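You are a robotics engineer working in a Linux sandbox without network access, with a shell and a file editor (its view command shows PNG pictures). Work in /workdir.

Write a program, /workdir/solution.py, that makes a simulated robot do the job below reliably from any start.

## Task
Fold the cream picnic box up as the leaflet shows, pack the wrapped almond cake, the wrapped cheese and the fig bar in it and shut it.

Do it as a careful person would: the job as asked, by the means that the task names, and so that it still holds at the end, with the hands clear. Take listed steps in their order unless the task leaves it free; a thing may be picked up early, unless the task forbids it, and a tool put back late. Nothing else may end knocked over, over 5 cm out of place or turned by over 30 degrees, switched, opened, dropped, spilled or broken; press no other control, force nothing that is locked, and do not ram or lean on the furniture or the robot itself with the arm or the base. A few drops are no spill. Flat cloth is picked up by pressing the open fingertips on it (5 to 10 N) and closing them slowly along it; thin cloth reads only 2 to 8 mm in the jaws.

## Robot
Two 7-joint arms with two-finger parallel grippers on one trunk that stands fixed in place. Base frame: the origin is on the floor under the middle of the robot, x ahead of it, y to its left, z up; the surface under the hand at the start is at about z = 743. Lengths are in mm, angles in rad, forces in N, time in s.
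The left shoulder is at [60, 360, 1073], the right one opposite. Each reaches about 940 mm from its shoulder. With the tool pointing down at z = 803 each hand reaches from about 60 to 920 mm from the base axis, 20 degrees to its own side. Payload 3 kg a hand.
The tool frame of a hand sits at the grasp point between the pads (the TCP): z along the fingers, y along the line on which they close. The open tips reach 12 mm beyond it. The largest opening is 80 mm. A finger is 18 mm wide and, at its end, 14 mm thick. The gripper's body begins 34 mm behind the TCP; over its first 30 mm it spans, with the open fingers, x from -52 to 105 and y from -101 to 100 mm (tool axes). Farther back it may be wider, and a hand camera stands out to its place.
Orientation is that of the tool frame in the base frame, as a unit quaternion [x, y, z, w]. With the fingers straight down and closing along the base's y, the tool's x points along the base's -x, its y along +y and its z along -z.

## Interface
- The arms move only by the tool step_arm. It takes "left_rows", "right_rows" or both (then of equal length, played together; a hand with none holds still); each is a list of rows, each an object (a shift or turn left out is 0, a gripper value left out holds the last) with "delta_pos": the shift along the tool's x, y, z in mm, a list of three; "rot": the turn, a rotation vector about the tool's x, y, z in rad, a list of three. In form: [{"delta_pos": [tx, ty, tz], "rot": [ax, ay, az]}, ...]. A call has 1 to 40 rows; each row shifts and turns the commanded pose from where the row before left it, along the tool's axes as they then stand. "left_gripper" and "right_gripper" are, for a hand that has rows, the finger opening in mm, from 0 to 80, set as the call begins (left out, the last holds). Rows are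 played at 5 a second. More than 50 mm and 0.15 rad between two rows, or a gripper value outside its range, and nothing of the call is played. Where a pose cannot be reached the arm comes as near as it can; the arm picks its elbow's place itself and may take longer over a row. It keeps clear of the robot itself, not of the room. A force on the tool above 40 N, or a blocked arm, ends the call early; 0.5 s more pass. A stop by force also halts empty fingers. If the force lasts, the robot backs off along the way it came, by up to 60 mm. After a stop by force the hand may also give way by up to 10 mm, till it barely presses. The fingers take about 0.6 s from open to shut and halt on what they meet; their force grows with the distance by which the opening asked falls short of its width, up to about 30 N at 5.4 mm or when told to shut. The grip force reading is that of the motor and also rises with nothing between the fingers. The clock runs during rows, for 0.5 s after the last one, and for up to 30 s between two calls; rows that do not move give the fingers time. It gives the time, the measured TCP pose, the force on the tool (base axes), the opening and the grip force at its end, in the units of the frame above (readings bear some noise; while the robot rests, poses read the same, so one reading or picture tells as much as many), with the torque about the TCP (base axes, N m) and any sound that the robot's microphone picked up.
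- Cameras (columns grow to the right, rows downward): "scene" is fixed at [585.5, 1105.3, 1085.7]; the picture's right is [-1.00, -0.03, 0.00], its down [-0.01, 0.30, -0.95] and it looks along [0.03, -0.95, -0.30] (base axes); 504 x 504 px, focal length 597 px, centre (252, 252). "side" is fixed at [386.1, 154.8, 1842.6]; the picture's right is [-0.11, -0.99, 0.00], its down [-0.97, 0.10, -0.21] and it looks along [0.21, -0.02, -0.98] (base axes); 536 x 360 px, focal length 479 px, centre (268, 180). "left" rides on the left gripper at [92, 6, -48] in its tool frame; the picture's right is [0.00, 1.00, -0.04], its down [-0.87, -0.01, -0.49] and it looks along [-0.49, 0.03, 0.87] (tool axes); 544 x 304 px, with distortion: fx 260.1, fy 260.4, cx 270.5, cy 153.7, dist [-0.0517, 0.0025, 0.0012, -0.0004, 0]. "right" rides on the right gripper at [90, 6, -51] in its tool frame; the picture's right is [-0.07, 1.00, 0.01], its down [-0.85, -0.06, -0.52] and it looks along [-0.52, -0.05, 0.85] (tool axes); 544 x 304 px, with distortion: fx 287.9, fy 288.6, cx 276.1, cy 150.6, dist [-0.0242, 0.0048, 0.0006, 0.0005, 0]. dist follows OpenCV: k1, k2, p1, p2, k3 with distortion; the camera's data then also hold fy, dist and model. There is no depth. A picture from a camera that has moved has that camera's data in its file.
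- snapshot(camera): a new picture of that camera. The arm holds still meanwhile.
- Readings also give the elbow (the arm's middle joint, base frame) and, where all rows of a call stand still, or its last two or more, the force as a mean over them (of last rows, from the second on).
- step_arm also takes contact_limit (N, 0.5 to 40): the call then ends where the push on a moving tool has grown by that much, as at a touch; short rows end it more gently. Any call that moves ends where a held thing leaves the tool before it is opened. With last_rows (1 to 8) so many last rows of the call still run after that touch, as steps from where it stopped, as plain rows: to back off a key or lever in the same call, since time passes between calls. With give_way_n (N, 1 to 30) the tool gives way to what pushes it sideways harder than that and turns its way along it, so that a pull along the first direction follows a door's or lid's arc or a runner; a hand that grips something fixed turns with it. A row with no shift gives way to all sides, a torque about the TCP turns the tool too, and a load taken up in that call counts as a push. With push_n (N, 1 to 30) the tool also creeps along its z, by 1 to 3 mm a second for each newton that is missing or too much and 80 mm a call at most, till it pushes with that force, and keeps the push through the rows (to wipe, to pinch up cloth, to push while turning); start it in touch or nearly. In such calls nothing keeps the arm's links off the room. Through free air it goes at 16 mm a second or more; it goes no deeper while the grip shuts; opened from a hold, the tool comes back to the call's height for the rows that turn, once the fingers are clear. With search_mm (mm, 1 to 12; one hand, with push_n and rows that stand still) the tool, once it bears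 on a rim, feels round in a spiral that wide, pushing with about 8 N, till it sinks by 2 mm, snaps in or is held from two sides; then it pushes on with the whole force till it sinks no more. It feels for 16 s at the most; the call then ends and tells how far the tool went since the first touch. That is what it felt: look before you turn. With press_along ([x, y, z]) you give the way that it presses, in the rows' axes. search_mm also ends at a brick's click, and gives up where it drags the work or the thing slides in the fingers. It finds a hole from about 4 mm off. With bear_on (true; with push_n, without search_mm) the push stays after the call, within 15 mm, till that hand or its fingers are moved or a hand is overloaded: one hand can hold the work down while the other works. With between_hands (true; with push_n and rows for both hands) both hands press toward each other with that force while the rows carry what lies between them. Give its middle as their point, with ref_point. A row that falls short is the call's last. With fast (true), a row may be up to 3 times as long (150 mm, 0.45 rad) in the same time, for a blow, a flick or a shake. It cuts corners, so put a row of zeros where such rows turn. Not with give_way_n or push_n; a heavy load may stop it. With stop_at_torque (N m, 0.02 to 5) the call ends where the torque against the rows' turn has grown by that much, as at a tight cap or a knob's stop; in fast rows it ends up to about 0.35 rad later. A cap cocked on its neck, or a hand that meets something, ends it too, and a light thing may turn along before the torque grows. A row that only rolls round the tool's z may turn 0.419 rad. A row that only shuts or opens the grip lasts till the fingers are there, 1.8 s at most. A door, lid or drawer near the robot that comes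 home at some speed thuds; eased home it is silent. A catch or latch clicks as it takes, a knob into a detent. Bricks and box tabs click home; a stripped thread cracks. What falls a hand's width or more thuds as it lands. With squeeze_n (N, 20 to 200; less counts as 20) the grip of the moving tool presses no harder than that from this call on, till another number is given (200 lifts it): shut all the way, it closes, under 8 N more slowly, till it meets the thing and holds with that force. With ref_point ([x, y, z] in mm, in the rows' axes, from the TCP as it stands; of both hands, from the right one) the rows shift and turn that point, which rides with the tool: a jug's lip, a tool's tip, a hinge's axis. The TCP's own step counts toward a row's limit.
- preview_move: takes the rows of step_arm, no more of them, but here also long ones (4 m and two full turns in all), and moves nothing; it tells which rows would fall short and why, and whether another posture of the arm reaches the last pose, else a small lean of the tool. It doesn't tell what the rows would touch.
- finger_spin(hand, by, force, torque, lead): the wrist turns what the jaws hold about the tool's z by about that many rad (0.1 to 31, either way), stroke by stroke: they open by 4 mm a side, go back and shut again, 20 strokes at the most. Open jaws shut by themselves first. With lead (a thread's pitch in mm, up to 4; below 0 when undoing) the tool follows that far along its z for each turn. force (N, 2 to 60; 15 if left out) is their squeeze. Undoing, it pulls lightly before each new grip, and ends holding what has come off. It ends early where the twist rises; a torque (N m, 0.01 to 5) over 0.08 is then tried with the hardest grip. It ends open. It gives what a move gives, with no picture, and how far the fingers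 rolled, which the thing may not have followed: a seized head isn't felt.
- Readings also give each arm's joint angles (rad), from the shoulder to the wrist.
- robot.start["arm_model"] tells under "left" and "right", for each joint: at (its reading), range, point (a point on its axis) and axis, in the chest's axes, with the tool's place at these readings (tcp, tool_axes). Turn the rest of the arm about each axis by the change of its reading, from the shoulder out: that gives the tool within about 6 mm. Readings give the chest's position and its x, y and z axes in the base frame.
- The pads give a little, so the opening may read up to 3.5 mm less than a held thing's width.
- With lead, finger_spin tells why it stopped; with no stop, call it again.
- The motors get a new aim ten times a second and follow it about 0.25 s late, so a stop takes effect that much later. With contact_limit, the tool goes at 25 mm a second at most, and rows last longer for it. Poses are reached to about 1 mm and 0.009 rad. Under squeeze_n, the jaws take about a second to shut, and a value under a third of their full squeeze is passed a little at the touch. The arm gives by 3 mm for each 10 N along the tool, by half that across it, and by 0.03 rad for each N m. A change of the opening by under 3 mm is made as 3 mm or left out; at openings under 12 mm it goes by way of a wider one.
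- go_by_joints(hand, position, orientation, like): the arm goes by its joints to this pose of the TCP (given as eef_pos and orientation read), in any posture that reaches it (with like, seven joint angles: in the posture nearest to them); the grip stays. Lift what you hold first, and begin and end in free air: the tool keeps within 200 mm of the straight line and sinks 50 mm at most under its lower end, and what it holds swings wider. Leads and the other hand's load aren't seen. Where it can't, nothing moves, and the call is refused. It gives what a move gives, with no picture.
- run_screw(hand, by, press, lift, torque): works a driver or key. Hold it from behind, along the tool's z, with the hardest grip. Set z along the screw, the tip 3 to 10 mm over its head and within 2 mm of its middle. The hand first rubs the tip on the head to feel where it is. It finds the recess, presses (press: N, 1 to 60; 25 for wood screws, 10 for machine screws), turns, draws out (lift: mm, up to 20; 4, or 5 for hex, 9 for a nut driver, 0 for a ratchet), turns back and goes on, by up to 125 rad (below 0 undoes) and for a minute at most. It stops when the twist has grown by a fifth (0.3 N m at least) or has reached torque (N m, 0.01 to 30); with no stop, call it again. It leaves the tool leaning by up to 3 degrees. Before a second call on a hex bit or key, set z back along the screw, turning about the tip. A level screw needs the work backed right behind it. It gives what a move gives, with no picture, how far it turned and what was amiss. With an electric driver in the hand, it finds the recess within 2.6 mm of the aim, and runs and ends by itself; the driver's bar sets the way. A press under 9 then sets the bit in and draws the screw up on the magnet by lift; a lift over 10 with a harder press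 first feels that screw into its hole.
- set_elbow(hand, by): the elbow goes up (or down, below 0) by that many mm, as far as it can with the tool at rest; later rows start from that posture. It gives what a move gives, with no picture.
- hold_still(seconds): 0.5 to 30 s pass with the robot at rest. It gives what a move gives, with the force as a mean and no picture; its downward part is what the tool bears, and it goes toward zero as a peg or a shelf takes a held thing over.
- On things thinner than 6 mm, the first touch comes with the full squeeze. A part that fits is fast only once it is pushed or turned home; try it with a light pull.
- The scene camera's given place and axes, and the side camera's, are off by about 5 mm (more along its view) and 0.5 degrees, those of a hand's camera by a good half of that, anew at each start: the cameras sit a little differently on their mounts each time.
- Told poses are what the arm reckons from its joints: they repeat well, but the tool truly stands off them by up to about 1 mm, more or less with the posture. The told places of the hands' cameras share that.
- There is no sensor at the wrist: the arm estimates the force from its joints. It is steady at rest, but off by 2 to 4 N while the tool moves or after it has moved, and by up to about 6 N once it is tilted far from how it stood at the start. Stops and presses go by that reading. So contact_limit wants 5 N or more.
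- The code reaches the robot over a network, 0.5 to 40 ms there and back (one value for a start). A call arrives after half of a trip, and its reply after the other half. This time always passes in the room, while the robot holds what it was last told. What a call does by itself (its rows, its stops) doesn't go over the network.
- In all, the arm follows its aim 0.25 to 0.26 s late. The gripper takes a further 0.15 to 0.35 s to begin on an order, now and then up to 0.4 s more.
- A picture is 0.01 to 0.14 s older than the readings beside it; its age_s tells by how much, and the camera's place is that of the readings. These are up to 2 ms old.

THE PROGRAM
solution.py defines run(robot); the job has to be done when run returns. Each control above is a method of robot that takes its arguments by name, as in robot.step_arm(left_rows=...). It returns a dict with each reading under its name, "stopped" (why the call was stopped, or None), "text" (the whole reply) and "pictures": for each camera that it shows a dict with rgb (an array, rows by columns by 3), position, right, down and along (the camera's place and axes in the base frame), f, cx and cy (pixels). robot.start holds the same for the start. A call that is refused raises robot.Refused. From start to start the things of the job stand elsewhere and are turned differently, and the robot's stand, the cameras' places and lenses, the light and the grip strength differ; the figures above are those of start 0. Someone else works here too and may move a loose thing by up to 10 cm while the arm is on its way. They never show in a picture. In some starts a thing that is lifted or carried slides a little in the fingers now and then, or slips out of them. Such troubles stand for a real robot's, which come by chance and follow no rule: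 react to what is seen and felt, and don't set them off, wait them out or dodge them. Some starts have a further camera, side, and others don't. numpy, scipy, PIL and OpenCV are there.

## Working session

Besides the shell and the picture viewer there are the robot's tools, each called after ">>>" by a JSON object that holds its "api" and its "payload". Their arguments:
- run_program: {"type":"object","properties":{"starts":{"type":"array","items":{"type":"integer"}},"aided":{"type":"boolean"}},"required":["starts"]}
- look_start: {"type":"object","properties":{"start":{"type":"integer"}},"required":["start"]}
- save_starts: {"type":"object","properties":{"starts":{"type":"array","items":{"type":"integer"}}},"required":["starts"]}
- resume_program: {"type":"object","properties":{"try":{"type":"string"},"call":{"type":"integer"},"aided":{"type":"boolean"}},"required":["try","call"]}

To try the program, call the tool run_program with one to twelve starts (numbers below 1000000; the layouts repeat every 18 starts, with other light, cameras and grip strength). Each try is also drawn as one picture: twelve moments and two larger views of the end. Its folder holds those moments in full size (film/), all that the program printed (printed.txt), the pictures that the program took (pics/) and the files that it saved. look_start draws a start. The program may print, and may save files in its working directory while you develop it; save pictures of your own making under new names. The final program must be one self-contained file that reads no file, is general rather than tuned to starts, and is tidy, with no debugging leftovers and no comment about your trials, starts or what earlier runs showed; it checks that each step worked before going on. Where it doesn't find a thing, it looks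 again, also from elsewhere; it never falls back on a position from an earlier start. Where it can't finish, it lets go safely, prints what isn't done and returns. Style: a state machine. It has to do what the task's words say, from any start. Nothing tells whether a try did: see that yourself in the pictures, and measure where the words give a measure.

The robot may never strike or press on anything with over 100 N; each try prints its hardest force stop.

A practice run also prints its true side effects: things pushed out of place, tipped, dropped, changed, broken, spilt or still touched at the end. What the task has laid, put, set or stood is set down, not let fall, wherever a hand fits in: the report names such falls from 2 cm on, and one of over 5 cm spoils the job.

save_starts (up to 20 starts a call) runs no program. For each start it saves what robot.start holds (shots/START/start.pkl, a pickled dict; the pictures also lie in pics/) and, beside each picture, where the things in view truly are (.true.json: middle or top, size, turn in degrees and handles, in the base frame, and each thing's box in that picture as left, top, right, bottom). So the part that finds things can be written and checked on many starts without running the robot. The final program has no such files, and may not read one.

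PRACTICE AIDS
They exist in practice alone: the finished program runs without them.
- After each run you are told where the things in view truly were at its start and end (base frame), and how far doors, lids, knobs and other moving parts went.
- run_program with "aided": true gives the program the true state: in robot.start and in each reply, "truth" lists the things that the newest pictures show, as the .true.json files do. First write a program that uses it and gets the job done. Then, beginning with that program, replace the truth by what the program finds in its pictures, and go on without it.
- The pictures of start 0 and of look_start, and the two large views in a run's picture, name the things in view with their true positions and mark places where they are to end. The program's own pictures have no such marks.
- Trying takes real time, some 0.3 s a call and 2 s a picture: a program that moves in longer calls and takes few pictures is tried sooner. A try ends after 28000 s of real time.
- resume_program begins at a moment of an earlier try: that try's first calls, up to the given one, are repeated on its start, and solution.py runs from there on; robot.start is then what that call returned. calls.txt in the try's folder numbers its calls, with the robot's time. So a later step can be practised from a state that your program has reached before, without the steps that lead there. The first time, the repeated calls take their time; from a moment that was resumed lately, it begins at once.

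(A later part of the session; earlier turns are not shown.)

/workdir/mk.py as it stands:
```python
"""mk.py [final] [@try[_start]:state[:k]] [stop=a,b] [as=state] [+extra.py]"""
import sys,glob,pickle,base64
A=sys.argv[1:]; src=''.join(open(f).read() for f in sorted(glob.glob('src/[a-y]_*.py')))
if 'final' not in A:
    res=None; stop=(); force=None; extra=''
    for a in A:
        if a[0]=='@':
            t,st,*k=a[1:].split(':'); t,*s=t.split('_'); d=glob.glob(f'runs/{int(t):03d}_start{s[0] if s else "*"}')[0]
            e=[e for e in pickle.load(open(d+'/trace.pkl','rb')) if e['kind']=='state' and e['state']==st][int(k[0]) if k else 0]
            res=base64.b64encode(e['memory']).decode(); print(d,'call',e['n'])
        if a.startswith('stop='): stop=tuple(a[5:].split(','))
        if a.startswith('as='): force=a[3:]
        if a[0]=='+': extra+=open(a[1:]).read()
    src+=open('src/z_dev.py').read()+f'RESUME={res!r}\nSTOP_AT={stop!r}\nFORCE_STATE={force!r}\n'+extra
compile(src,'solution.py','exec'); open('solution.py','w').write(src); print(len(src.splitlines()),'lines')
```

```bash
cd /workdir && cp -r src src_082 && python3 mk.py final && awk 'length>120' solution.py | head; wc solution.py; grep -n "open(\|truth\|import " solution.py
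```

```text
1484 lines
 1484  8609 75138 solution.py
6:import re
7:from collections import Counter, namedtuple
8:from contextlib import suppress
10:import cv2
11:import numpy as np
12:from scipy.ndimage import gaussian_filter1d, map_coordinates
13:from scipy.optimize import least_squares
14:from scipy.spatial.transform import Rotation
```

```bash
cd /workdir && sed -n 1,330p solution.py
```

```text
"""Fold the cream picnic box, pack the three foods into it and shut it.

Lengths are in mm, angles in degrees, forces in N. The box frame has its origin on the table under the
middle of the floor panel, y toward the lid and z up. The job is the state machine in class Job.
"""
import re
from collections import Counter, namedtuple
from contextlib import suppress

import cv2
import numpy as np
from scipy.ndimage import gaussian_filter1d, map_coordinates
from scipy.optimize import least_squares
from scipy.spatial.transform import Rotation

LEFT, RIGHT, SCENE = "left", "right", "scene"
HANDS = (LEFT, RIGHT)
X, Y, Z = UPRIGHT = np.eye(3)
DOWN = np.diag([-1.0, 1.0, -1.0])
TIP = (0, 0, 12)        # the middle of the fingertips, in tool axes
FINGER_HALF = 8.6       # half a fingertip's width
SHOULDER = {LEFT: np.array([60.0, 360.0]), RIGHT: np.array([60.0, -360.0])}
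NOMINAL_TABLE = 743.0
DIMENSIONS = ("length", "width", "height")


class Setback(Exception):
    """A move was stopped, or a check found that a step has not worked."""


def require(condition, complaint):
    if not condition:
        raise Setback(complaint)


# ---------------------------------------------------------------- geometry

def sind(angle):
    return np.sin(np.radians(angle))


def cosd(angle):
    return np.cos(np.radians(angle))


def rot(axis, angle):
    return cv2.Rodrigues(np.asarray(axis, float) * np.radians(angle))[0]


def rotvec(turn):
    return Rotation.from_matrix(turn).as_rotvec()


def wrap(angle, middle=0.0, period=360.0):
    return (angle - middle + period / 2) % period + middle - period / 2


def sweep(first, last, step):
    """Even steps from first to last, none longer than step."""
    return np.linspace(first, last, int(np.ceil(abs(last - first) / step)) + 1)


class Frame:
    """An origin, a turn about the vertical, and a pitch about the frame's own x."""

    def __init__(self, origin, yaw, pitch=0.0):
        self.origin, self.yaw, self.pitch = np.array(origin, float), float(yaw), float(pitch)
        self.axes = rot(Z, yaw) @ rot(X, pitch)

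    def world(self, points):
        return self.origin + np.asarray(points, float) @ self.axes.T

    def local(self, points):
        return (np.asarray(points, float) - self.origin) @ self.axes

    def pose(self, point, turn=UPRIGHT, tool_point=TIP):
        """The TCP pose that puts tool_point at point, with the downward hand turned by turn."""
        axes = self.axes @ turn @ DOWN
        return self.world(point) - axes @ np.asarray(tool_point, float), axes

    def at(self, point):
        """This frame with its origin moved to one of its points."""
        return Frame(self.world(point), self.yaw, self.pitch)

    def swung(self, pivot, yaw=0, pitch=0):
        """This frame, turned about one of its points."""
        return Frame(self.world(pivot), self.yaw + yaw, self.pitch + pitch).at(np.negative(pivot))

    def toward(self, place, share=1.0):
        """This frame, moved by that share of the way to place = (x, y, yaw)."""
        goal = np.array([place[0], place[1], self.origin[2]])
        return Frame(self.origin + share * (goal - self.origin), self.yaw + share * (place[2] - self.yaw))

    def near(self, place):
        return np.linalg.norm(self.origin[:2] - place[:2]) < 25 and abs(self.yaw - place[2]) < 6


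# ---------------------------------------------------------------- the box

CARD = 3.0                                  # thickness; the creases lie half way up
SIDE_X, SIDE_DEPTH, EAR_Y = 96.5, 51.5, 98.0
WING_X, WING_DEPTH = 91.5, 43.7
FRONT_Y, TOP_Y, INNER_Y = -101.6, -152.5, -159.3
BACK_Y, LID_Y, FLAP_Y = 101.5, 152.4, 345.5
RIM_Y = -98.2                               # the middle of the doubled front wall


def cut_pattern():
    """The flat blank: {panel: (parent, point on its crease, direction away from the crease, outline)}."""
    def strip(half0, y0, half1, y1):
        return [(-half0, y0), (half0, y0), (half1, y1), (-half1, y1)]

    panels = {
        "floor": (None, None, None, strip(SIDE_X, FRONT_Y, SIDE_X, BACK_Y)),
        "front": ("floor", (0, FRONT_Y), -Y, strip(99, FRONT_Y, 99, TOP_Y)),
        "top": ("front", (0, TOP_Y), -Y, strip(95, TOP_Y, 95, INNER_Y)),
        "inner": ("top", (0, INNER_Y), -Y, strip(95, INNER_Y, 91.5, -210)),
        "back": ("floor", (0, BACK_Y), Y, strip(97, BACK_Y, 97, LID_Y)),
        "lid": ("back", (0, LID_Y), Y, strip(WING_X, LID_Y, WING_X, FLAP_Y)),
        "flap": ("lid", (0, FLAP_Y), Y, strip(88, FLAP_Y, 76, 388)),
    }
    wing = [(157, 0), (158, 9), (163, 18), (173, 28), (187, 37), (203, 45), (320, 45), (337, 0)]
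    for side, s in (("near", -1), ("far", 1)):
        x0, x1 = s * SIDE_X, s * (SIDE_X + SIDE_DEPTH)
        panels[side + " side"] = ("floor", (x0, 0), s * X, [(x0, -EAR_Y), (x1, -EAR_Y), (x1, EAR_Y), (x0, EAR_Y)])
        panels[side + " wing"] = ("lid", (s * WING_X, 0), s * X, [(s * (WING_X + r), y) for y, r in wing])
        for end, e, tip in (("front", -1, 160), ("back", 1, 155)):
            ear = [(100, EAR_Y), (146, EAR_Y), (146, tip - 20), (136, tip), (100, tip)]
            panels[f"{side} {end} ear"] = (side + " side", (0, e * EAR_Y), e * Y, [(s * x, e * y) for x, y in ear])
    return panels


PANELS = cut_pattern()


def folded(panel, points, folds):
    """Where points of a panel of the flat blank lie in the box frame, for these crease angles."""
    points = np.asarray(points, float)
    while PANELS[panel][0]:
        parent, crease, outward, _ = PANELS[panel]
        if folds.get(panel):
            pivot = np.array([*crease, CARD / 2])
            points = pivot + (points - pivot) @ rot((outward[1], -outward[0], 0), folds[panel]).T
        panel = parent
    return points


def carried_by(panel):
    """A panel and all those that hang on it."""
    return [panel] + [name for child, (parent, *_) in PANELS.items() if parent == panel for name in carried_by(child)]


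def stretched(_, points, sizes):
    """Points of a food of the usual size, moved for one that is so many percent longer, wider and higher."""
    return np.asarray(points, float) * [1 + sizes.get(name, 0) / 100 for name in DIMENSIONS]


def along_outline(outline, spacing):
    """Points along a polygon, and the direction of the edge at each."""
    points, directions = [], []
    corners = np.asarray(outline, float)
    for a, b in zip(corners, np.roll(corners, -1, 0)):
        length = np.linalg.norm(b - a)
        count = max(1, int(length / spacing))
        points += [a + (b - a) * (i + 0.5) / count for i in range(count)]
        directions += [(b - a) / length] * count
    return np.array(points), np.array(directions)


def at_height(points, z):
    points = np.asarray(points, float)
    return np.column_stack([points, np.broadcast_to(z, len(points))])


# ---------------------------------------------------------------- vision

# A thing made of flat slabs. place moves a slab's points for given values (crease angles, or sizes), which may be off
# by doubt. Against its background the thing has more of the colour strong and less of the colour weak, but for the
# places where it is lettered.
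Model = namedtuple("Model", "outlines thickness place doubt strong weak lettered", defaults=[False])
RED, GREEN, BLUE = np.eye(3, dtype=np.float32)
BOX = Model({name: panel[3] for name, panel in PANELS.items()}, CARD, folded, 15, RED, BLUE)


def lookup(image, pixels):
    """The image's values at these pixels; NaN outside the picture."""
    pixels = np.nan_to_num(pixels, nan=-9.0)
    return map_coordinates(image, [pixels[..., 1], pixels[..., 0]], order=1, cval=np.nan)


def unit_normals(steps):
    normals = np.stack([steps[..., 1], -steps[..., 0]], -1)
    return normals / (np.linalg.norm(normals, axis=-1, keepdims=True) + 1e-9)


class View:
    """A picture with its camera. mounts holds each camera's shift and turn against its told place."""

    def __init__(self, camera, picture, mounts):
        self.camera, self.mounts = camera, mounts
        self.rgb = np.asarray(picture["rgb"], np.float32)
        self.position = np.array(picture["position"], float)
        self.axes = np.array([picture["right"], picture["down"], picture["along"]], float).T
        self.focal = np.array([picture["f"], picture.get("fy") or picture["f"]], float)
        self.centre = np.array([picture["cx"], picture["cy"]], float) - 0.5
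        self.distortion = picture["dist"] if picture.get("dist") is not None else np.zeros(5)
        smooth = cv2.GaussianBlur(self.rgb, (0, 0), 1.0) + 10
        self.warmth = np.log(smooth[..., 0] / smooth[..., 2])      # the card is warmer than the table
        self.slopes = np.gradient(np.log(smooth.sum(2)))[::-1]

    def placement(self):
        mount = self.mounts[self.camera]
        return self.position + self.axes @ mount[:3], self.axes @ rot(mount[3:], 1)

    def project(self, points):
        position, axes = self.placement()
        seen = (points - position) @ axes
        depth = np.where(seen[..., 2] > 5, seen[..., 2], np.nan)
        x, y = seen[..., 0] / depth, seen[..., 1] / depth
        k1, k2, p1, p2, k3 = self.distortion
        r2 = np.minimum(x * x + y * y, 2.5)
        gain = 1 + r2 * (k1 + r2 * (k2 + r2 * k3))
        bent = [x * gain + 2 * p1 * x * y + p2 * (r2 + 2 * x * x), y * gain + p1 * (r2 + 2 * y * y) + 2 * p2 * x * y]
        return self.centre + self.focal * np.stack(bent, -1)

    def cover(self, model, frame, values):
        """The part of the picture that a model covers."""
        mask = np.zeros(self.rgb.shape[:2], np.uint8)
        for slab, outline in model.outlines.items():
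            corners = np.vstack([at_height(outline, 0), at_height(outline, model.thickness)])
            pixels = self.project(frame.world(model.place(slab, corners, values)))
            pixels = pixels[np.isfinite(pixels).all(1)]
            if len(pixels) > 2:
                hull = cv2.convexHull(np.round(np.clip(pixels, -3000, 3000) * 8).astype(np.int32))
                cv2.fillConvexPoly(mask, hull, 1, shift=3)
        return mask.astype(np.float32)


class Silhouette:
    """The points on a model's edges that a view shows against the background, but for those of the ignored slabs."""

    def __init__(self, view, model, frame, values, ignored=(), spacing=7):
        def pixels(slab, points, z):
            return view.project(frame.world(model.place(slab, at_height(points, z), values)))

        mask = view.cover(model, frame, values)
        self.view, self.model, self.points, self.directions = view, model, {}, {}
        for name, outline in model.outlines.items():
            points, directions = along_outline(outline, spacing)
            lower, upper = pixels(name, points, 0), pixels(name, points, model.thickness)
            normals = unit_normals(pixels(name, points + directions, 0) - lower)
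            kept, ways = [], []
            for sign in (1, -1):
                on_top = np.sum((upper - lower) * normals, 1) * sign > 0
                edge = np.where(on_top[:, None], upper, lower)
                inside, near, far = (lookup(mask, edge + sign * d * normals) for d in (-3, 2, 6))
                free = (inside > 0.9) & (near < 0.1) & (far < 0.1) & (name not in ignored)
                kept.append(at_height(points, model.thickness * on_top)[free])
                ways.append(at_height(sign * directions, 0)[free])
            self.points[name], self.directions[name] = np.vstack(kept), np.vstack(ways)
        self.normals = unit_normals(self.pixels(frame, values, 1) - self.pixels(frame, values))
        self.found = None

    def local(self, values, ahead=0):
        return np.vstack([self.model.place(name, points + ahead * self.directions[name], values)
                          for name, points in self.points.items()])

    def pixels(self, frame, values, ahead=0):
        return self.view.project(frame.world(self.local(values, ahead)))

    def search(self, frame, values, reach):
        """Look for the edge within reach pixels of each point, in a colour mix in which shadows do not show."""
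        start = self.pixels(frame, values)
        offsets = np.arange(-reach - 3, reach + 3.1, 0.5)
        lines = start[:, None] + offsets[:, None] * self.normals[:, None]
        beside = unit_normals(self.normals)[:, None]
        strong, weak = (sum(lookup(image, lines + d * beside) for d in (-1.2, 0, 1.2)) + 15
                        for image in (self.view.rgb @ self.model.strong, self.view.rgb @ self.model.weak))
        ratio = np.min(gaussian_filter1d(strong, 3, axis=1) / gaussian_filter1d(weak, 3, axis=1), 1, keepdims=True)
        colour = (strong - ratio * weak) / np.max(strong, 1, keepdims=True)
        if self.model.lettered:
            colour = np.maximum.accumulate(colour[:, ::-1], 1)[:, ::-1]
        where, steepness = steepest_fall(colour, offsets)
        where = np.where((steepness > 0.025) & (abs(where) <= reach), where, np.nan)
        self.found = start + where[:, None] * self.normals

    def misses(self, frame, values):
        return np.sum((self.found - self.pixels(frame, values)) * self.normals, 1)


def steepest_fall(profiles, offsets):
    """For each profile: the offset at which it falls most steeply, and that slope."""
    step = offsets[1] - offsets[0]
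    slope = np.nan_to_num(-gaussian_filter1d(profiles, 2, axis=1, order=1, mode="nearest") / step)
    peak = np.argmax(slope[:, 1:-1], 1) + 1
    before, top, after = (slope[np.arange(len(slope)), peak + i] for i in (-1, 0, 1))
    return offsets[peak] + step * np.clip((after - before) / (2 * (2 * top - before - after) + 1e-9), -1, 1), top


def scan_for_box(view, frame, folds, shift, turn):
    """The frame, within that shift and turn of the given one, in which the box's outline fits a view best."""
    outline = Silhouette(view, BOX, frame, folds, spacing=14)
    points, ahead = outline.local(folds), outline.local(folds, 1)
    steps = sweep(-shift, shift, 12)
    origins = frame.origin + np.array([(x, y, 0) for x in steps for y in steps])
    best = (-np.inf, frame)
    for yaw in frame.yaw + sweep(-turn, turn, 4):
        turned = Frame(frame.origin, yaw)
        normals = unit_normals(view.project(turned.world(ahead)) - view.project(turned.world(points)))
        pixels = view.project(origins[:, None] + points @ turned.axes.T)
        contrast = lookup(view.warmth, pixels - 4 * normals) - lookup(view.warmth, pixels + 4 * normals)
        scores = np.clip(np.nan_to_num(contrast), -0.2, 0.2).sum(1)
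        if scores.max() > best[0]:
            best = (scores.max(), Frame(origins[scores.argmax()], yaw))
    return best[1]


class Sighting:
    """A model's frame and its loose values, fitted to its outline in some views.

    The frame's height may be off by height_doubt. With calibrate, the cameras' mounts are fitted as well."""

    def __init__(self, views, model, frame, values, loose=(), ignored=(), height_doubt=0.01, calibrate=False,
                 reaches=(12, 6, 3)):
        self.frame, self.values = frame, dict(values)
        mounts = views[0].mounts
        cameras = sorted({view.camera for view in views}) if calibrate else []
        doubts = [300, 300, height_doubt, 90] + [model.doubt] * len(loose)
        for camera in cameras:
            doubts += [5, 5, 8, 0.5, 0.5, 0.5] if camera == SCENE else [3, 3, 4, 0.3, 0.3, 0.3]
```

>>> {"api": "run_program", "payload": {"starts": [7206,7207,7208,7209,7210,7211,7212,7213,7214,7215,7216,7217]}}

```text
start 7206: the program ran to its end; ended at 976 s after 610 calls; force stops 0; side effects: none; picture: runs/082_start7206/film.png
truly, at the start (base frame, mm): cream picnic box middle [578.0, 199.0, 746.0], turned 4.0 degrees; wrapped almond cake middle [797.0, -108.0, 765.0], turned -141.0 degrees; cream picnic box inside top [578.0, 201.0, 747.0], turned 4.0 degrees; wrapped cheese middle [764.0, -190.0, 764.0], turned -178.0 degrees; fig bar middle [725.0, -266.0, 764.0], turned 125.0 degrees; cream picnic box back wall middle [570.0, 326.0, 746.0], turned to -0.0 degrees (shut 90.0, open 0.0); cream picnic box right side middle [700.0, 207.0, 746.0], turned to 0.0 degrees (shut 90.0, open 0.0); cream picnic box left side middle [456.0, 191.0, 746.0], turned to 0.0 degrees (shut 90.0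, open 0.0); picnic serving board middle [757.0, -183.0, 750.0], turned -28.0 degrees; cream picnic box right back ear middle [692.0, 333.0, 746.0], turned to 0.0 degrees (shut 90.0, open 0.0); cream picnic box left back ear middle [448.0, 317.0, 746.0], turned to 0.0 degrees (shut 90.0, open 0.0); cream picnic box front wall middle [587.0, 72.0, 746.0], turned to -0.0 degrees (shut 90.0, open 0.0); cream picnic box lid middle [562.0, 448.0, 746.0], turned to 0.0 degrees (shut 90.0, open 0.0); cream picnic box wall top middle [589.0, 43.0, 746.0], turned to -0.0 degrees (shut 90.0, open 0.0); cream picnic box right front ear middle [709.0, 80.0, 746.0], turned to -0.0 degrees (shut 90.0, open 0.0); cream picnic box left front ear middle [465.0, 64.0, 746.0], turned to -0.0 degrees (shut 90.0, open 0.0)
truly, at the end (base frame, mm): cream picnic box middle [570.0, 138.0, 746.0], turned 34.0 degrees; wrapped almond cake middle [525.0, 142.0, 756.0], turned -56.0 degrees; cream picnic box inside top [569.0, 139.0, 747.0], turned 34.0 degrees; wrapped cheese middle [584.0, 186.0, 756.0], turned -56.0 degrees; cream picnic box wall top middle [625.0, 56.0, 797.0], turned to 80.1 degrees (shut 90.0, open 0.0); cream picnic box back wall middle [513.0, 223.0, 771.0], turned to 87.6 degrees (shut 90.0, open 0.0); cream picnic box front wall middle [627.0, 53.0, 771.0], turned to 89.5 degrees (shut 90.0, open 0.0); cream picnic box inner wall middle [623.0, 59.0, 773.0], turned to 99.0 degrees (shut 90.0, open 0.0); cream picnic box lid flap middle [620.0, 63.0, 773.0], turned to 86.7 degrees (shut 90.0, open 0.0); cream picnic box left front ear middle [569.0, 18.0, 772.0], turned to 89.6 degrees (shut 90.0, open 0.0); cream picnic box left back ear middle [459.0, 182.0, 772.0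], turned to 89.8 degrees (shut 90.0, open 0.0); cream picnic box right front ear middle [681.0, 93.0, 772.0], turned to 89.6 degrees (shut 90.0, open 0.0); cream picnic box lid middle [566.0, 144.0, 795.0], turned to 93.1 degrees (shut 90.0, open 0.0); cream picnic box right lid wing middle [644.0, 192.0, 775.0], turned to 91.7 degrees (shut 90.0, open 0.0); cream picnic box left lid wing middle [494.0, 92.0, 775.0], turned to 99.9 degrees (shut 90.0, open 0.0); cream picnic box left side middle [490.0, 84.0, 771.0], turned to 89.4 degrees (shut 90.0, open 0.0)
truly, parts that move: cream picnic box back wall turns from 90 (shut) to 0 (open) degrees: -0 at the start, -1.3 to 90.5 on the way, 87.6 at the end; cream picnic box right side turns from 90 (shut) to 0 (open) degrees: 0 at the start, 0 to 133.9 on the way, 89.4 at the end; cream picnic box left side turns from 90 (shut) to 0 (open) degrees: 0 at the start, 0 to 132.6 on the way, 89.4 at the end; cream picnic box right back ear turns from 90 (shut) to 0 (open) degrees: 0 at the start, 0 to 162.3 on the way, 89.6 at the end; cream picnic box left back ear turns from 90 (shut) to 0 (open) degrees: 0 at the start, 0 to 160.1 on the way, 89.8 at the end; cream picnic box front wall turns from 90 (shut) to 0 (open) degrees: -0 at the start, -0 to 90.6 on the way, 89.5 at the end; cream picnic box lid turns from 90 (shut) to 0 (open) degrees: 0 at the start, -5.3 to 93.1 on the way, 93.1 at the end; cream picnic box wall top turns from 90 (shut) to 0 (open) degrees: -0 at the start, -0 to 97.9 on the way, 80.1 at the end

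start 7207: the program ran to its end; ended at 842 s after 550 calls; force stops 0; side effects: none; picture: runs/082_start7207/film.png
truly, at the start (base frame, mm): cream picnic box middle [533.0, 279.0, 743.0], turned 11.0 degrees; wrapped almond cake middle [710.0, -35.0, 762.0], turned -173.0 degrees; cream picnic box inside top [532.0, 281.0, 744.0], turned 11.0 degrees; wrapped cheese middle [749.0, -134.0, 761.0], turned -37.0 degrees; fig bar middle [773.0, -204.0, 761.0], turned 40.0 degrees; picnic serving board middle [756.0, -118.0, 747.0], turned 29.0 degrees; cream picnic box left side middle [413.0, 257.0, 743.0], turned to 0.0 degrees (shut 90.0, open 0.0); cream picnic box left back ear middle [390.0, 381.0, 743.0], turned to 0.0 degrees (shut 90.0, open 0.0); cream picnic box back wall middle [509.0, 404.0, 743.0], turned to -0.0 degrees (shut 90.0, open 0.0); cream picnic box inner wall middle [566.0, 98.0, 743.0], turned to 0.0 degrees (shut 90.0, open 0.0); cream picnic box left front ear middle [436.0, 131.0, 743.0], turned to -0.0 degrees (shut 90.0, open 0.0); cream picnic box wall top middle [561.0, 125.0, 743.0], turned to -0.0 degrees (shut 90.0, open 0.0); cream picnic box front wall middle [556.0, 154.0, 743.0], turned to -0.0 degrees (shut 90.0, open 0.0); cream picnic box right side middle [653.0, 301.0, 743.0], turned to 0.0 degrees (shut 90.0, open 0.0); cream picnic box right front ear middle [676.0, 176.0, 743.0], turned to -0.0 degrees (shut 90.0, open 0.0); cream picnic box left lid wing middle [376.0, 507.0, 743.0], turned to 0.0 degrees (shut 90.0, open 0.0)
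truly, at the end (base frame, mm): cream picnic box middle [578.0, 146.0, 743.0], turned 32.0 degrees; wrapped almond cake middle [533.0, 154.0, 755.0], turned -58.0 degrees; cream picnic box inside top [577.0, 148.0, 744.0], turned 32.0 degrees; wrapped cheese middle [595.0, 191.0, 754.0], turned 122.0 degrees; fig bar middle [623.0, 117.0, 753.0], turned 32.0 degrees; cream picnic box wall top middle [631.0, 63.0, 794.0], turned to 79.7 degrees (shut 90.0, open 0.0); cream picnic box back wall middle [523.0, 233.0, 768.0], turned to 87.6 degrees (shut 90.0, open 0.0); cream picnic box front wall middle [632.0, 60.0, 768.0], turned to 89.5 degrees (shut 90.0, open 0.0); cream picnic box inner wall middle [628.0, 66.0, 770.0], turned to 99.4 degrees (shut 90.0, open 0.0); cream picnic box lid flap middle [626.0, 70.0, 771.0], turned to 86.9 degrees (shut 90.0, open 0.0); cream picnic box right back ear middle [583.0, 266.0, 769.0], turned to 89.7 degrees (shut 90.0, open 0.0); cream picnic box right front ear middle [688.0, 99.0, 769.0], turned to 89.6 degrees (shut 90.0, open 0.0); cream picnic box left front ear middle [573.0, 27.0, 769.0], turned to 89.6 degrees (shut 90.0, open 0.0); cream picnic box left back ear middle [468.0, 193.0, 769.0], turned to 89.7 degrees (shut 90.0, open 0.0); cream picnic box lid middle [574.0, 152.0, 793.0], turned to 92.8 degrees (shut 90.0, open 0.0); picnic serving board middle [756.0, -118.0, 747.0], turned 29.0 degrees
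truly, parts that move: cream picnic box left side turns from 90 (shut) to 0 (open) degrees: 0 at the start, 0 to 132.7 on the way, 89.3 at the end; cream picnic box left back ear turns from 90 (shut) to 0 (open) degrees: 0 at the start, 0 to 157 on the way, 89.7 at the end; cream picnic box back wall turns from 90 (shut) to 0 (open) degrees: -0 at the start, -1.1 to 90.5 on the way, 87.6 at the end; cream picnic box inner wall turns from 90 (shut) to 0 (open) degrees: 0 at the start, 0 to 111.7 on the way, 99.4 at the end; cream picnic box left front ear turns from 90 (shut) to 0 (open) degrees: -0 at the start, -0.2 to 126.7 on the way, 89.6 at the end; cream picnic box wall top turns from 90 (shut) to 0 (open) degrees: -0 at the start, -0 to 97.5 on the way, 79.7 at the end; cream picnic box front wall turns from 90 (shut) to 0 (open) degrees: -0 at the start, -0 to 90.7 on the way, 89.5 at the end; cream picnic box right side turns from 90 (shut) to 0 (open) degrees: 0 at the start, 0 to 134.4 on the way, 89.3 at the end

start 7208: the program ran to its end; ended at 935 s after 602 calls; force stops 0; side effects: none; picture: runs/082_start7208/film.png
truly, at the start (base frame, mm): cream picnic box middle [568.0, 99.0, 734.0], turned 54.0 degrees; wrapped almond cake middle [467.0, -218.0, 755.0], turned 70.0 degrees; cream picnic box inside top [567.0, 100.0, 735.0], turned 54.0 degrees; wrapped cheese middle [536.0, -253.0, 753.0], turned 157.0 degrees; fig bar middle [605.0, -256.0, 752.0], turned 101.0 degrees; picnic serving board middle [543.0, -235.0, 738.0], turned 91.0 degrees; cream picnic box right side middle [641.0, 197.0, 734.0], turned to 0.0 degrees (shut 90.0, open 0.0); cream picnic box right front ear middle [743.0, 121.0, 734.0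], turned to -0.0 degrees (shut 90.0, open 0.0); cream picnic box front wall middle [670.0, 23.0, 734.0], turned to -0.0 degrees (shut 90.0, open 0.0); cream picnic box wall top middle [693.0, 6.0, 734.0], turned to -0.0 degrees (shut 90.0, open 0.0); cream picnic box inner wall middle [716.0, -11.0, 734.0], turned to 0.0 degrees (shut 90.0, open 0.0); cream picnic box right back ear middle [539.0, 272.0, 734.0], turned to 0.0 degrees (shut 90.0, open 0.0); cream picnic box back wall middle [466.0, 175.0, 734.0], turned to -0.0 degrees (shut 90.0, open 0.0); cream picnic box left side middle [495.0, 1.0, 734.0], turned to 0.0 degrees (shut 90.0, open 0.0); picnic box leaflet middle [928.0, 159.0, 865.0], turned -94.0 degrees; cream picnic box left front ear middle [598.0, -75.0, 734.0], turned to -0.0 degrees (shut 90.0, open 0.0)
truly, at the end (base frame, mm): cream picnic box middle [578.0, 147.0, 734.0], turned 33.0 degrees; wrapped almond cake middle [532.0, 154.0, 746.0], turned 123.0 degrees; cream picnic box inside top [577.0, 148.0, 735.0], turned 33.0 degrees; wrapped cheese middle [592.0, 193.0, 744.0], turned -57.0 degrees; fig bar middle [622.0, 118.0, 743.0], turned 34.0 degrees; cream picnic box wall top middle [632.0, 64.0, 785.0], turned to 80.2 degrees (shut 90.0, open 0.0); cream picnic box front wall middle [634.0, 61.0, 759.0], turned to 89.5 degrees (shut 90.0, open 0.0); cream picnic box inner wall middle [630.0, 67.0, 761.0], turned to 98.9 degrees (shut 90.0, open 0.0); cream picnic box lid flap middle [627.0, 71.0, 761.0], turned to 86.6 degrees (shut 90.0, open 0.0); cream picnic box left front ear middle [575.0, 27.0, 760.0], turned to 89.6 degrees (shut 90.0, open 0.0); cream picnic box back wall middle [521.0, 232.0, 759.0], turned to 87.6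 degrees (shut 90.0, open 0.0); cream picnic box left back ear middle [467.0, 191.0, 760.0], turned to 89.6 degrees (shut 90.0, open 0.0); cream picnic box right front ear middle [688.0, 101.0, 760.0], turned to 89.6 degrees (shut 90.0, open 0.0); cream picnic box right back ear middle [581.0, 266.0, 760.0], turned to 89.7 degrees (shut 90.0, open 0.0); cream picnic box lid middle [574.0, 152.0, 784.0], turned to 93.1 degrees (shut 90.0, open 0.0); cream picnic box left lid wing middle [499.0, 100.0, 763.0], turned to 91.0 degrees (shut 90.0, open 0.0)
truly, parts that move: cream picnic box right side turns from 90 (shut) to 0 (open) degrees: 0 at the start, 0 to 133.4 on the way, 89.4 at the end; cream picnic box right front ear turns from 90 (shut) to 0 (open) degrees: -0 at the start, -0.3 to 133.2 on the way, 89.6 at the end; cream picnic box front wall turns from 90 (shut) to 0 (open) degrees: -0 at the start, -0 to 90.5 on the way, 89.5 at the end; cream picnic box wall top turns from 90 (shut) to 0 (open) degrees: -0 at the start, -0 to 97.5 on the way, 80.2 at the end; cream picnic box inner wall turns from 90 (shut) to 0 (open) degrees: 0 at the start, 0 to 110.4 on the way, 98.9 at the end; cream picnic box right back ear turns from 90 (shut) to 0 (open) degrees: 0 at the start, 0 to 160.7 on the way, 89.7 at the end; cream picnic box back wall turns from 90 (shut) to 0 (open) degrees: -0 at the start, -1.7 to 90.5 on the way, 87.6 at the end; cream picnic box left side turns from 90 (shut) to 0 (open) degrees: 0 at the start, 0 to 133.4 on the way, 89.4 at the end

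start 7209: the program ran to its end; ended at 885 s after 553 calls; force stops 0; side effects: none; picture: runs/082_start7209/film.png
truly, at the start (base frame, mm): cream picnic box middle [612.0, 226.0, 740.0], turned -3.0 degrees; wrapped almond cake middle [647.0, -68.0, 759.0], turned -86.0 degrees; cream picnic box inside top [612.0, 228.0, 741.0], turned -3.0 degrees; wrapped cheese middle [621.0, -148.0, 759.0], turned 172.0 degrees; fig bar middle [568.0, -217.0, 758.0], turned -17.0 degrees; cream picnic box left side middle [490.0, 233.0, 740.0], turned to 0.0 degrees (shut 90.0, open 0.0); cream picnic box left back ear middle [497.0, 360.0, 740.0], turned to 0.0 degrees (shut 90.0, open 0.0); cream picnic box back wall middle [619.0, 353.0, 740.0], turned to -0.0 degrees (shut 90.0, open 0.0); cream picnic box left front ear middle [483.0, 106.0, 740.0], turned to -0.0 degrees (shut 90.0, open 0.0); cream picnic box front wall middle [605.0, 99.0, 740.0], turned to -0.0 degrees (shut 90.0, open 0.0); cream picnic box right side middle [734.0, 219.0, 740.0], turned to 0.0 degrees (shut 90.0, open 0.0); picnic serving board middle [615.0, -138.0, 744.0], turned -24.0 degrees; cream picnic box wall top middle [603.0, 70.0, 740.0], turned to -0.0 degrees (shut 90.0, open 0.0); cream picnic box right back ear middle [741.0, 346.0, 740.0], turned to 0.0 degrees (shut 90.0, open 0.0); cream picnic box inner wall middle [602.0, 42.0, 740.0], turned to 0.0 degrees (shut 90.0, open 0.0); cream picnic box lid middle [626.0, 475.0, 740.0], turned to 0.0 degrees (shut 90.0, open 0.0)
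truly, at the end (base frame, mm): cream picnic box middle [578.0, 144.0, 740.0], turned 33.0 degrees; wrapped almond cake middle [533.0, 150.0, 751.0], turned -57.0 degrees; cream picnic box inside top [577.0, 145.0, 741.0], turned 33.0 degrees; wrapped cheese middle [593.0, 190.0, 751.0], turned -58.0 degrees; fig bar middle [622.0, 114.0, 749.0], turned 33.0 degrees; cream picnic box wall top middle [631.0, 61.0, 792.0], turned to 79.0 degrees (shut 90.0, open 0.0); cream picnic box front wall middle [632.0, 58.0, 765.0], turned to 89.6 degrees (shut 90.0, open 0.0); cream picnic box inner wall middle [629.0, 64.0, 767.0], turned to 100.0 degrees (shut 90.0, open 0.0); cream picnic box back wall middle [523.0, 230.0, 765.0], turned to 87.6 degrees (shut 90.0, open 0.0); cream picnic box lid flap middle [626.0, 68.0, 768.0], turned to 86.8 degrees (shut 90.0, open 0.0); cream picnic box right front ear middle [688.0, 97.0, 766.0], turned to 89.6 degrees (shut 90.0, open 0.0); cream picnic box left back ear middle [467.0, 190.0, 766.0], turned to 89.7 degrees (shut 90.0, open 0.0); cream picnic box left front ear middle [574.0, 24.0, 766.0], turned to 89.6 degrees (shut 90.0, open 0.0); cream picnic box right back ear middle [582.0, 263.0, 766.0], turned to 89.7 degrees (shut 90.0, open 0.0); picnic serving board middle [615.0, -138.0, 744.0], turned -24.0 degrees; cream picnic box lid middle [574.0, 150.0, 790.0], turned to 93.0 degrees (shut 90.0, open 0.0)
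truly, parts that move: cream picnic box left side turns from 90 (shut) to 0 (open) degrees: 0 at the start, 0 to 134 on the way, 89.3 at the end; cream picnic box left back ear turns from 90 (shut) to 0 (open) degrees: 0 at the start, 0 to 159.9 on the way, 89.7 at the end; cream picnic box back wall turns from 90 (shut) to 0 (open) degrees: -0 at the start, -1.1 to 90.5 on the way, 87.6 at the end; cream picnic box left front ear turns from 90 (shut) to 0 (open) degrees: -0 at the start, -0.3 to 126.5 on the way, 89.6 at the end; cream picnic box front wall turns from 90 (shut) to 0 (open) degrees: -0 at the start, -0.2 to 90.5 on the way, 89.6 at the end; cream picnic box right side turns from 90 (shut) to 0 (open) degrees: 0 at the start, 0 to 134.6 on the way, 89.3 at the end; cream picnic box wall top turns from 90 (shut) to 0 (open) degrees: -0 at the start, -0 to 97.8 on the way, 79 at the end; cream picnic box right back ear turns from 90 (shut) to 0 (open) degrees: 0 at the start, -0.6 to 161.7 on the way, 89.7 at the end
shut_lid: out of reach, approached as far as the arm can: row 26 (row 26: the arm would meet the other arm; short by 10.0 mm and 0.0 rad

start 7210: the program ran to its end; ended at 967 s after 660 calls; force stops 0; side effects: none; picture: runs/082_start7210/film.png
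truly, at the start (base frame, mm): cream picnic box middle [609.0, 181.0, 740.0], turned 21.0 degrees; wrapped almond cake middle [656.0, -187.0, 760.0], turned -118.0 degrees; cream picnic box inside top [608.0, 182.0, 741.0], turned 21.0 degrees; wrapped cheese middle [735.0, -225.0, 759.0], turned 151.0 degrees; fig bar middle [791.0, -268.0, 758.0], turned -125.0 degrees; picnic serving board middle [724.0, -228.0, 744.0], turned 70.0 degrees; cream picnic box right side middle [723.0, 224.0, 740.0], turned to 0.0 degrees (shut 90.0, open 0.0); cream picnic box back wall middle [564.0, 300.0, 740.0], turned to -0.0 degrees (shut 90.0, open 0.0); cream picnic box left front ear middle [540.0, 18.0, 740.0], turned to -0.0 degrees (shut 90.0, open 0.0); cream picnic box front wall middle [654.0, 62.0, 740.0], turned to -0.0 degrees (shut 90.0, open 0.0); cream picnic box inner wall middle [674.0, 8.0, 740.0], turned to 0.0 degrees (shut 90.0, open 0.0); cream picnic box left side middle [495.0, 138.0, 740.0], turned to 0.0 degrees (shut 90.0, open 0.0); cream picnic box right back ear middle [678.0, 342.0, 740.0], turned to 0.0 degrees (shut 90.0, open 0.0); cream picnic box wall top middle [664.0, 35.0, 740.0], turned to -0.0 degrees (shut 90.0, open 0.0); cream picnic box right front ear middle [768.0, 105.0, 740.0], turned to -0.0 degrees (shut 90.0, open 0.0); cream picnic box left back ear middle [450.0, 256.0, 740.0], turned to 0.0 degrees (shut 90.0, open 0.0)
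truly, at the end (base frame, mm): cream picnic box middle [577.0, 143.0, 740.0], turned 32.0 degrees; wrapped almond cake middle [532.0, 149.0, 752.0], turned -58.0 degrees; cream picnic box inside top [576.0, 144.0, 741.0], turned 32.0 degrees; wrapped cheese middle [594.0, 187.0, 751.0], turned -58.0 degrees; fig bar middle [622.0, 111.0, 750.0], turned -148.0 degrees; cream picnic box wall top middle [629.0, 59.0, 792.0], turned to 79.2 degrees (shut 90.0, open 0.0); cream picnic box front wall middle [630.0, 56.0, 766.0], turned to 89.5 degrees (shut 90.0, open 0.0); cream picnic box back wall middle [523.0, 230.0, 766.0], turned to 87.6 degrees (shut 90.0, open 0.0); cream picnic box inner wall middle [627.0, 62.0, 767.0], turned to 99.9 degrees (shut 90.0, open 0.0); cream picnic box lid flap middle [624.0, 66.0, 768.0], turned to 86.7 degrees (shut 90.0, open 0.0); cream picnic box right front ear middle [686.0, 95.0, 766.0], turned to 89.6 degrees (shut 90.0, open 0.0); cream picnic box left back ear middle [467.0, 191.0, 766.0], turned to 89.7 degrees (shut 90.0, open 0.0); cream picnic box left front ear middle [571.0, 24.0, 766.0], turned to 89.6 degrees (shut 90.0, open 0.0); cream picnic box lid middle [573.0, 149.0, 790.0], turned to 93.0 degrees (shut 90.0, open 0.0); cream picnic box right lid wing middle [653.0, 195.0, 770.0], turned to 90.0 degrees (shut 90.0, open 0.0); cream picnic box left lid wing middle [496.0, 98.0, 770.0], turned to 89.3 degrees (shut 90.0, open 0.0)
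truly, parts that move: cream picnic box right side turns from 90 (shut) to 0 (open) degrees: 0 at the start, 0 to 134.1 on the way, 89.4 at the end; cream picnic box back wall turns from 90 (shut) to 0 (open) degrees: -0 at the start, -1.2 to 90.5 on the way, 87.6 at the end; cream picnic box left front ear turns from 90 (shut) to 0 (open) degrees: -0 at the start, -0.2 to 130.1 on the way, 89.6 at the end; cream picnic box front wall turns from 90 (shut) to 0 (open) degrees: -0 at the start, -0 to 90.9 on the way, 89.5 at the end; cream picnic box inner wall turns from 90 (shut) to 0 (open) degrees: 0 at the start, 0 to 112.9 on the way, 99.9 at the end; cream picnic box left side turns from 90 (shut) to 0 (open) degrees: 0 at the start, 0 to 134 on the way, 89.4 at the end; cream picnic box right back ear turns from 90 (shut) to 0 (open) degrees: 0 at the start, 0 to 160.3 on the way, 89.7 at the end; cream picnic box wall top turns from 90 (shut) to 0 (open) degrees: -0 at the start, -0 to 97.3 on the way, 79.2 at the end
The fig bar has slipped.

start 7211: the program ran to its end; ended at 868 s after 540 calls; force stops 0; side effects: none; picture: runs/082_start7211/film.png
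truly, at the start (base frame, mm): cream picnic box middle [653.0, 129.0, 746.0], turned -4.0 degrees; wrapped almond cake middle [628.0, -187.0, 766.0], turned 3.0 degrees; cream picnic box inside top [653.0, 130.0, 748.0], turned -4.0 degrees; wrapped cheese middle [541.0, -159.0, 765.0], turned 78.0 degrees; fig bar middle [461.0, -142.0, 764.0], turned 71.0 degrees; cream picnic box left back ear middle [539.0, 263.0, 746.0], turned to 0.0 degrees (shut 90.0, open 0.0); cream picnic box left side middle [531.0, 136.0, 746.0], turned to 0.0 degrees (shut 90.0, open 0.0); cream picnic box back wall middle [661.0, 256.0, 746.0], turned to -0.0 degrees (shut 90.0, open 0.0); cream picnic box left lid wing middle [557.0, 388.0, 746.0], turned to 0.0 degrees (shut 90.0, open 0.0); cream picnic box lid middle [669.0, 377.0, 746.0], turned to 0.0 degrees (shut 90.0, open 0.0); cream picnic box right back ear middle [783.0, 248.0, 746.0], turned to 0.0 degrees (shut 90.0, open 0.0); cream picnic box left front ear middle [523.0, 9.0, 746.0], turned to -0.0 degrees (shut 90.0, open 0.0); cream picnic box right side middle [775.0, 121.0, 746.0], turned to 0.0 degrees (shut 90.0, open 0.0); cream picnic box front wall middle [645.0, 2.0, 746.0], turned to -0.0 degrees (shut 90.0, open 0.0); cream picnic box right lid wing middle [781.0, 374.0, 746.0], turned to 0.0 degrees (shut 90.0, open 0.0); picnic serving board middle [565.0, -167.0, 750.0], turned -103.0 degrees
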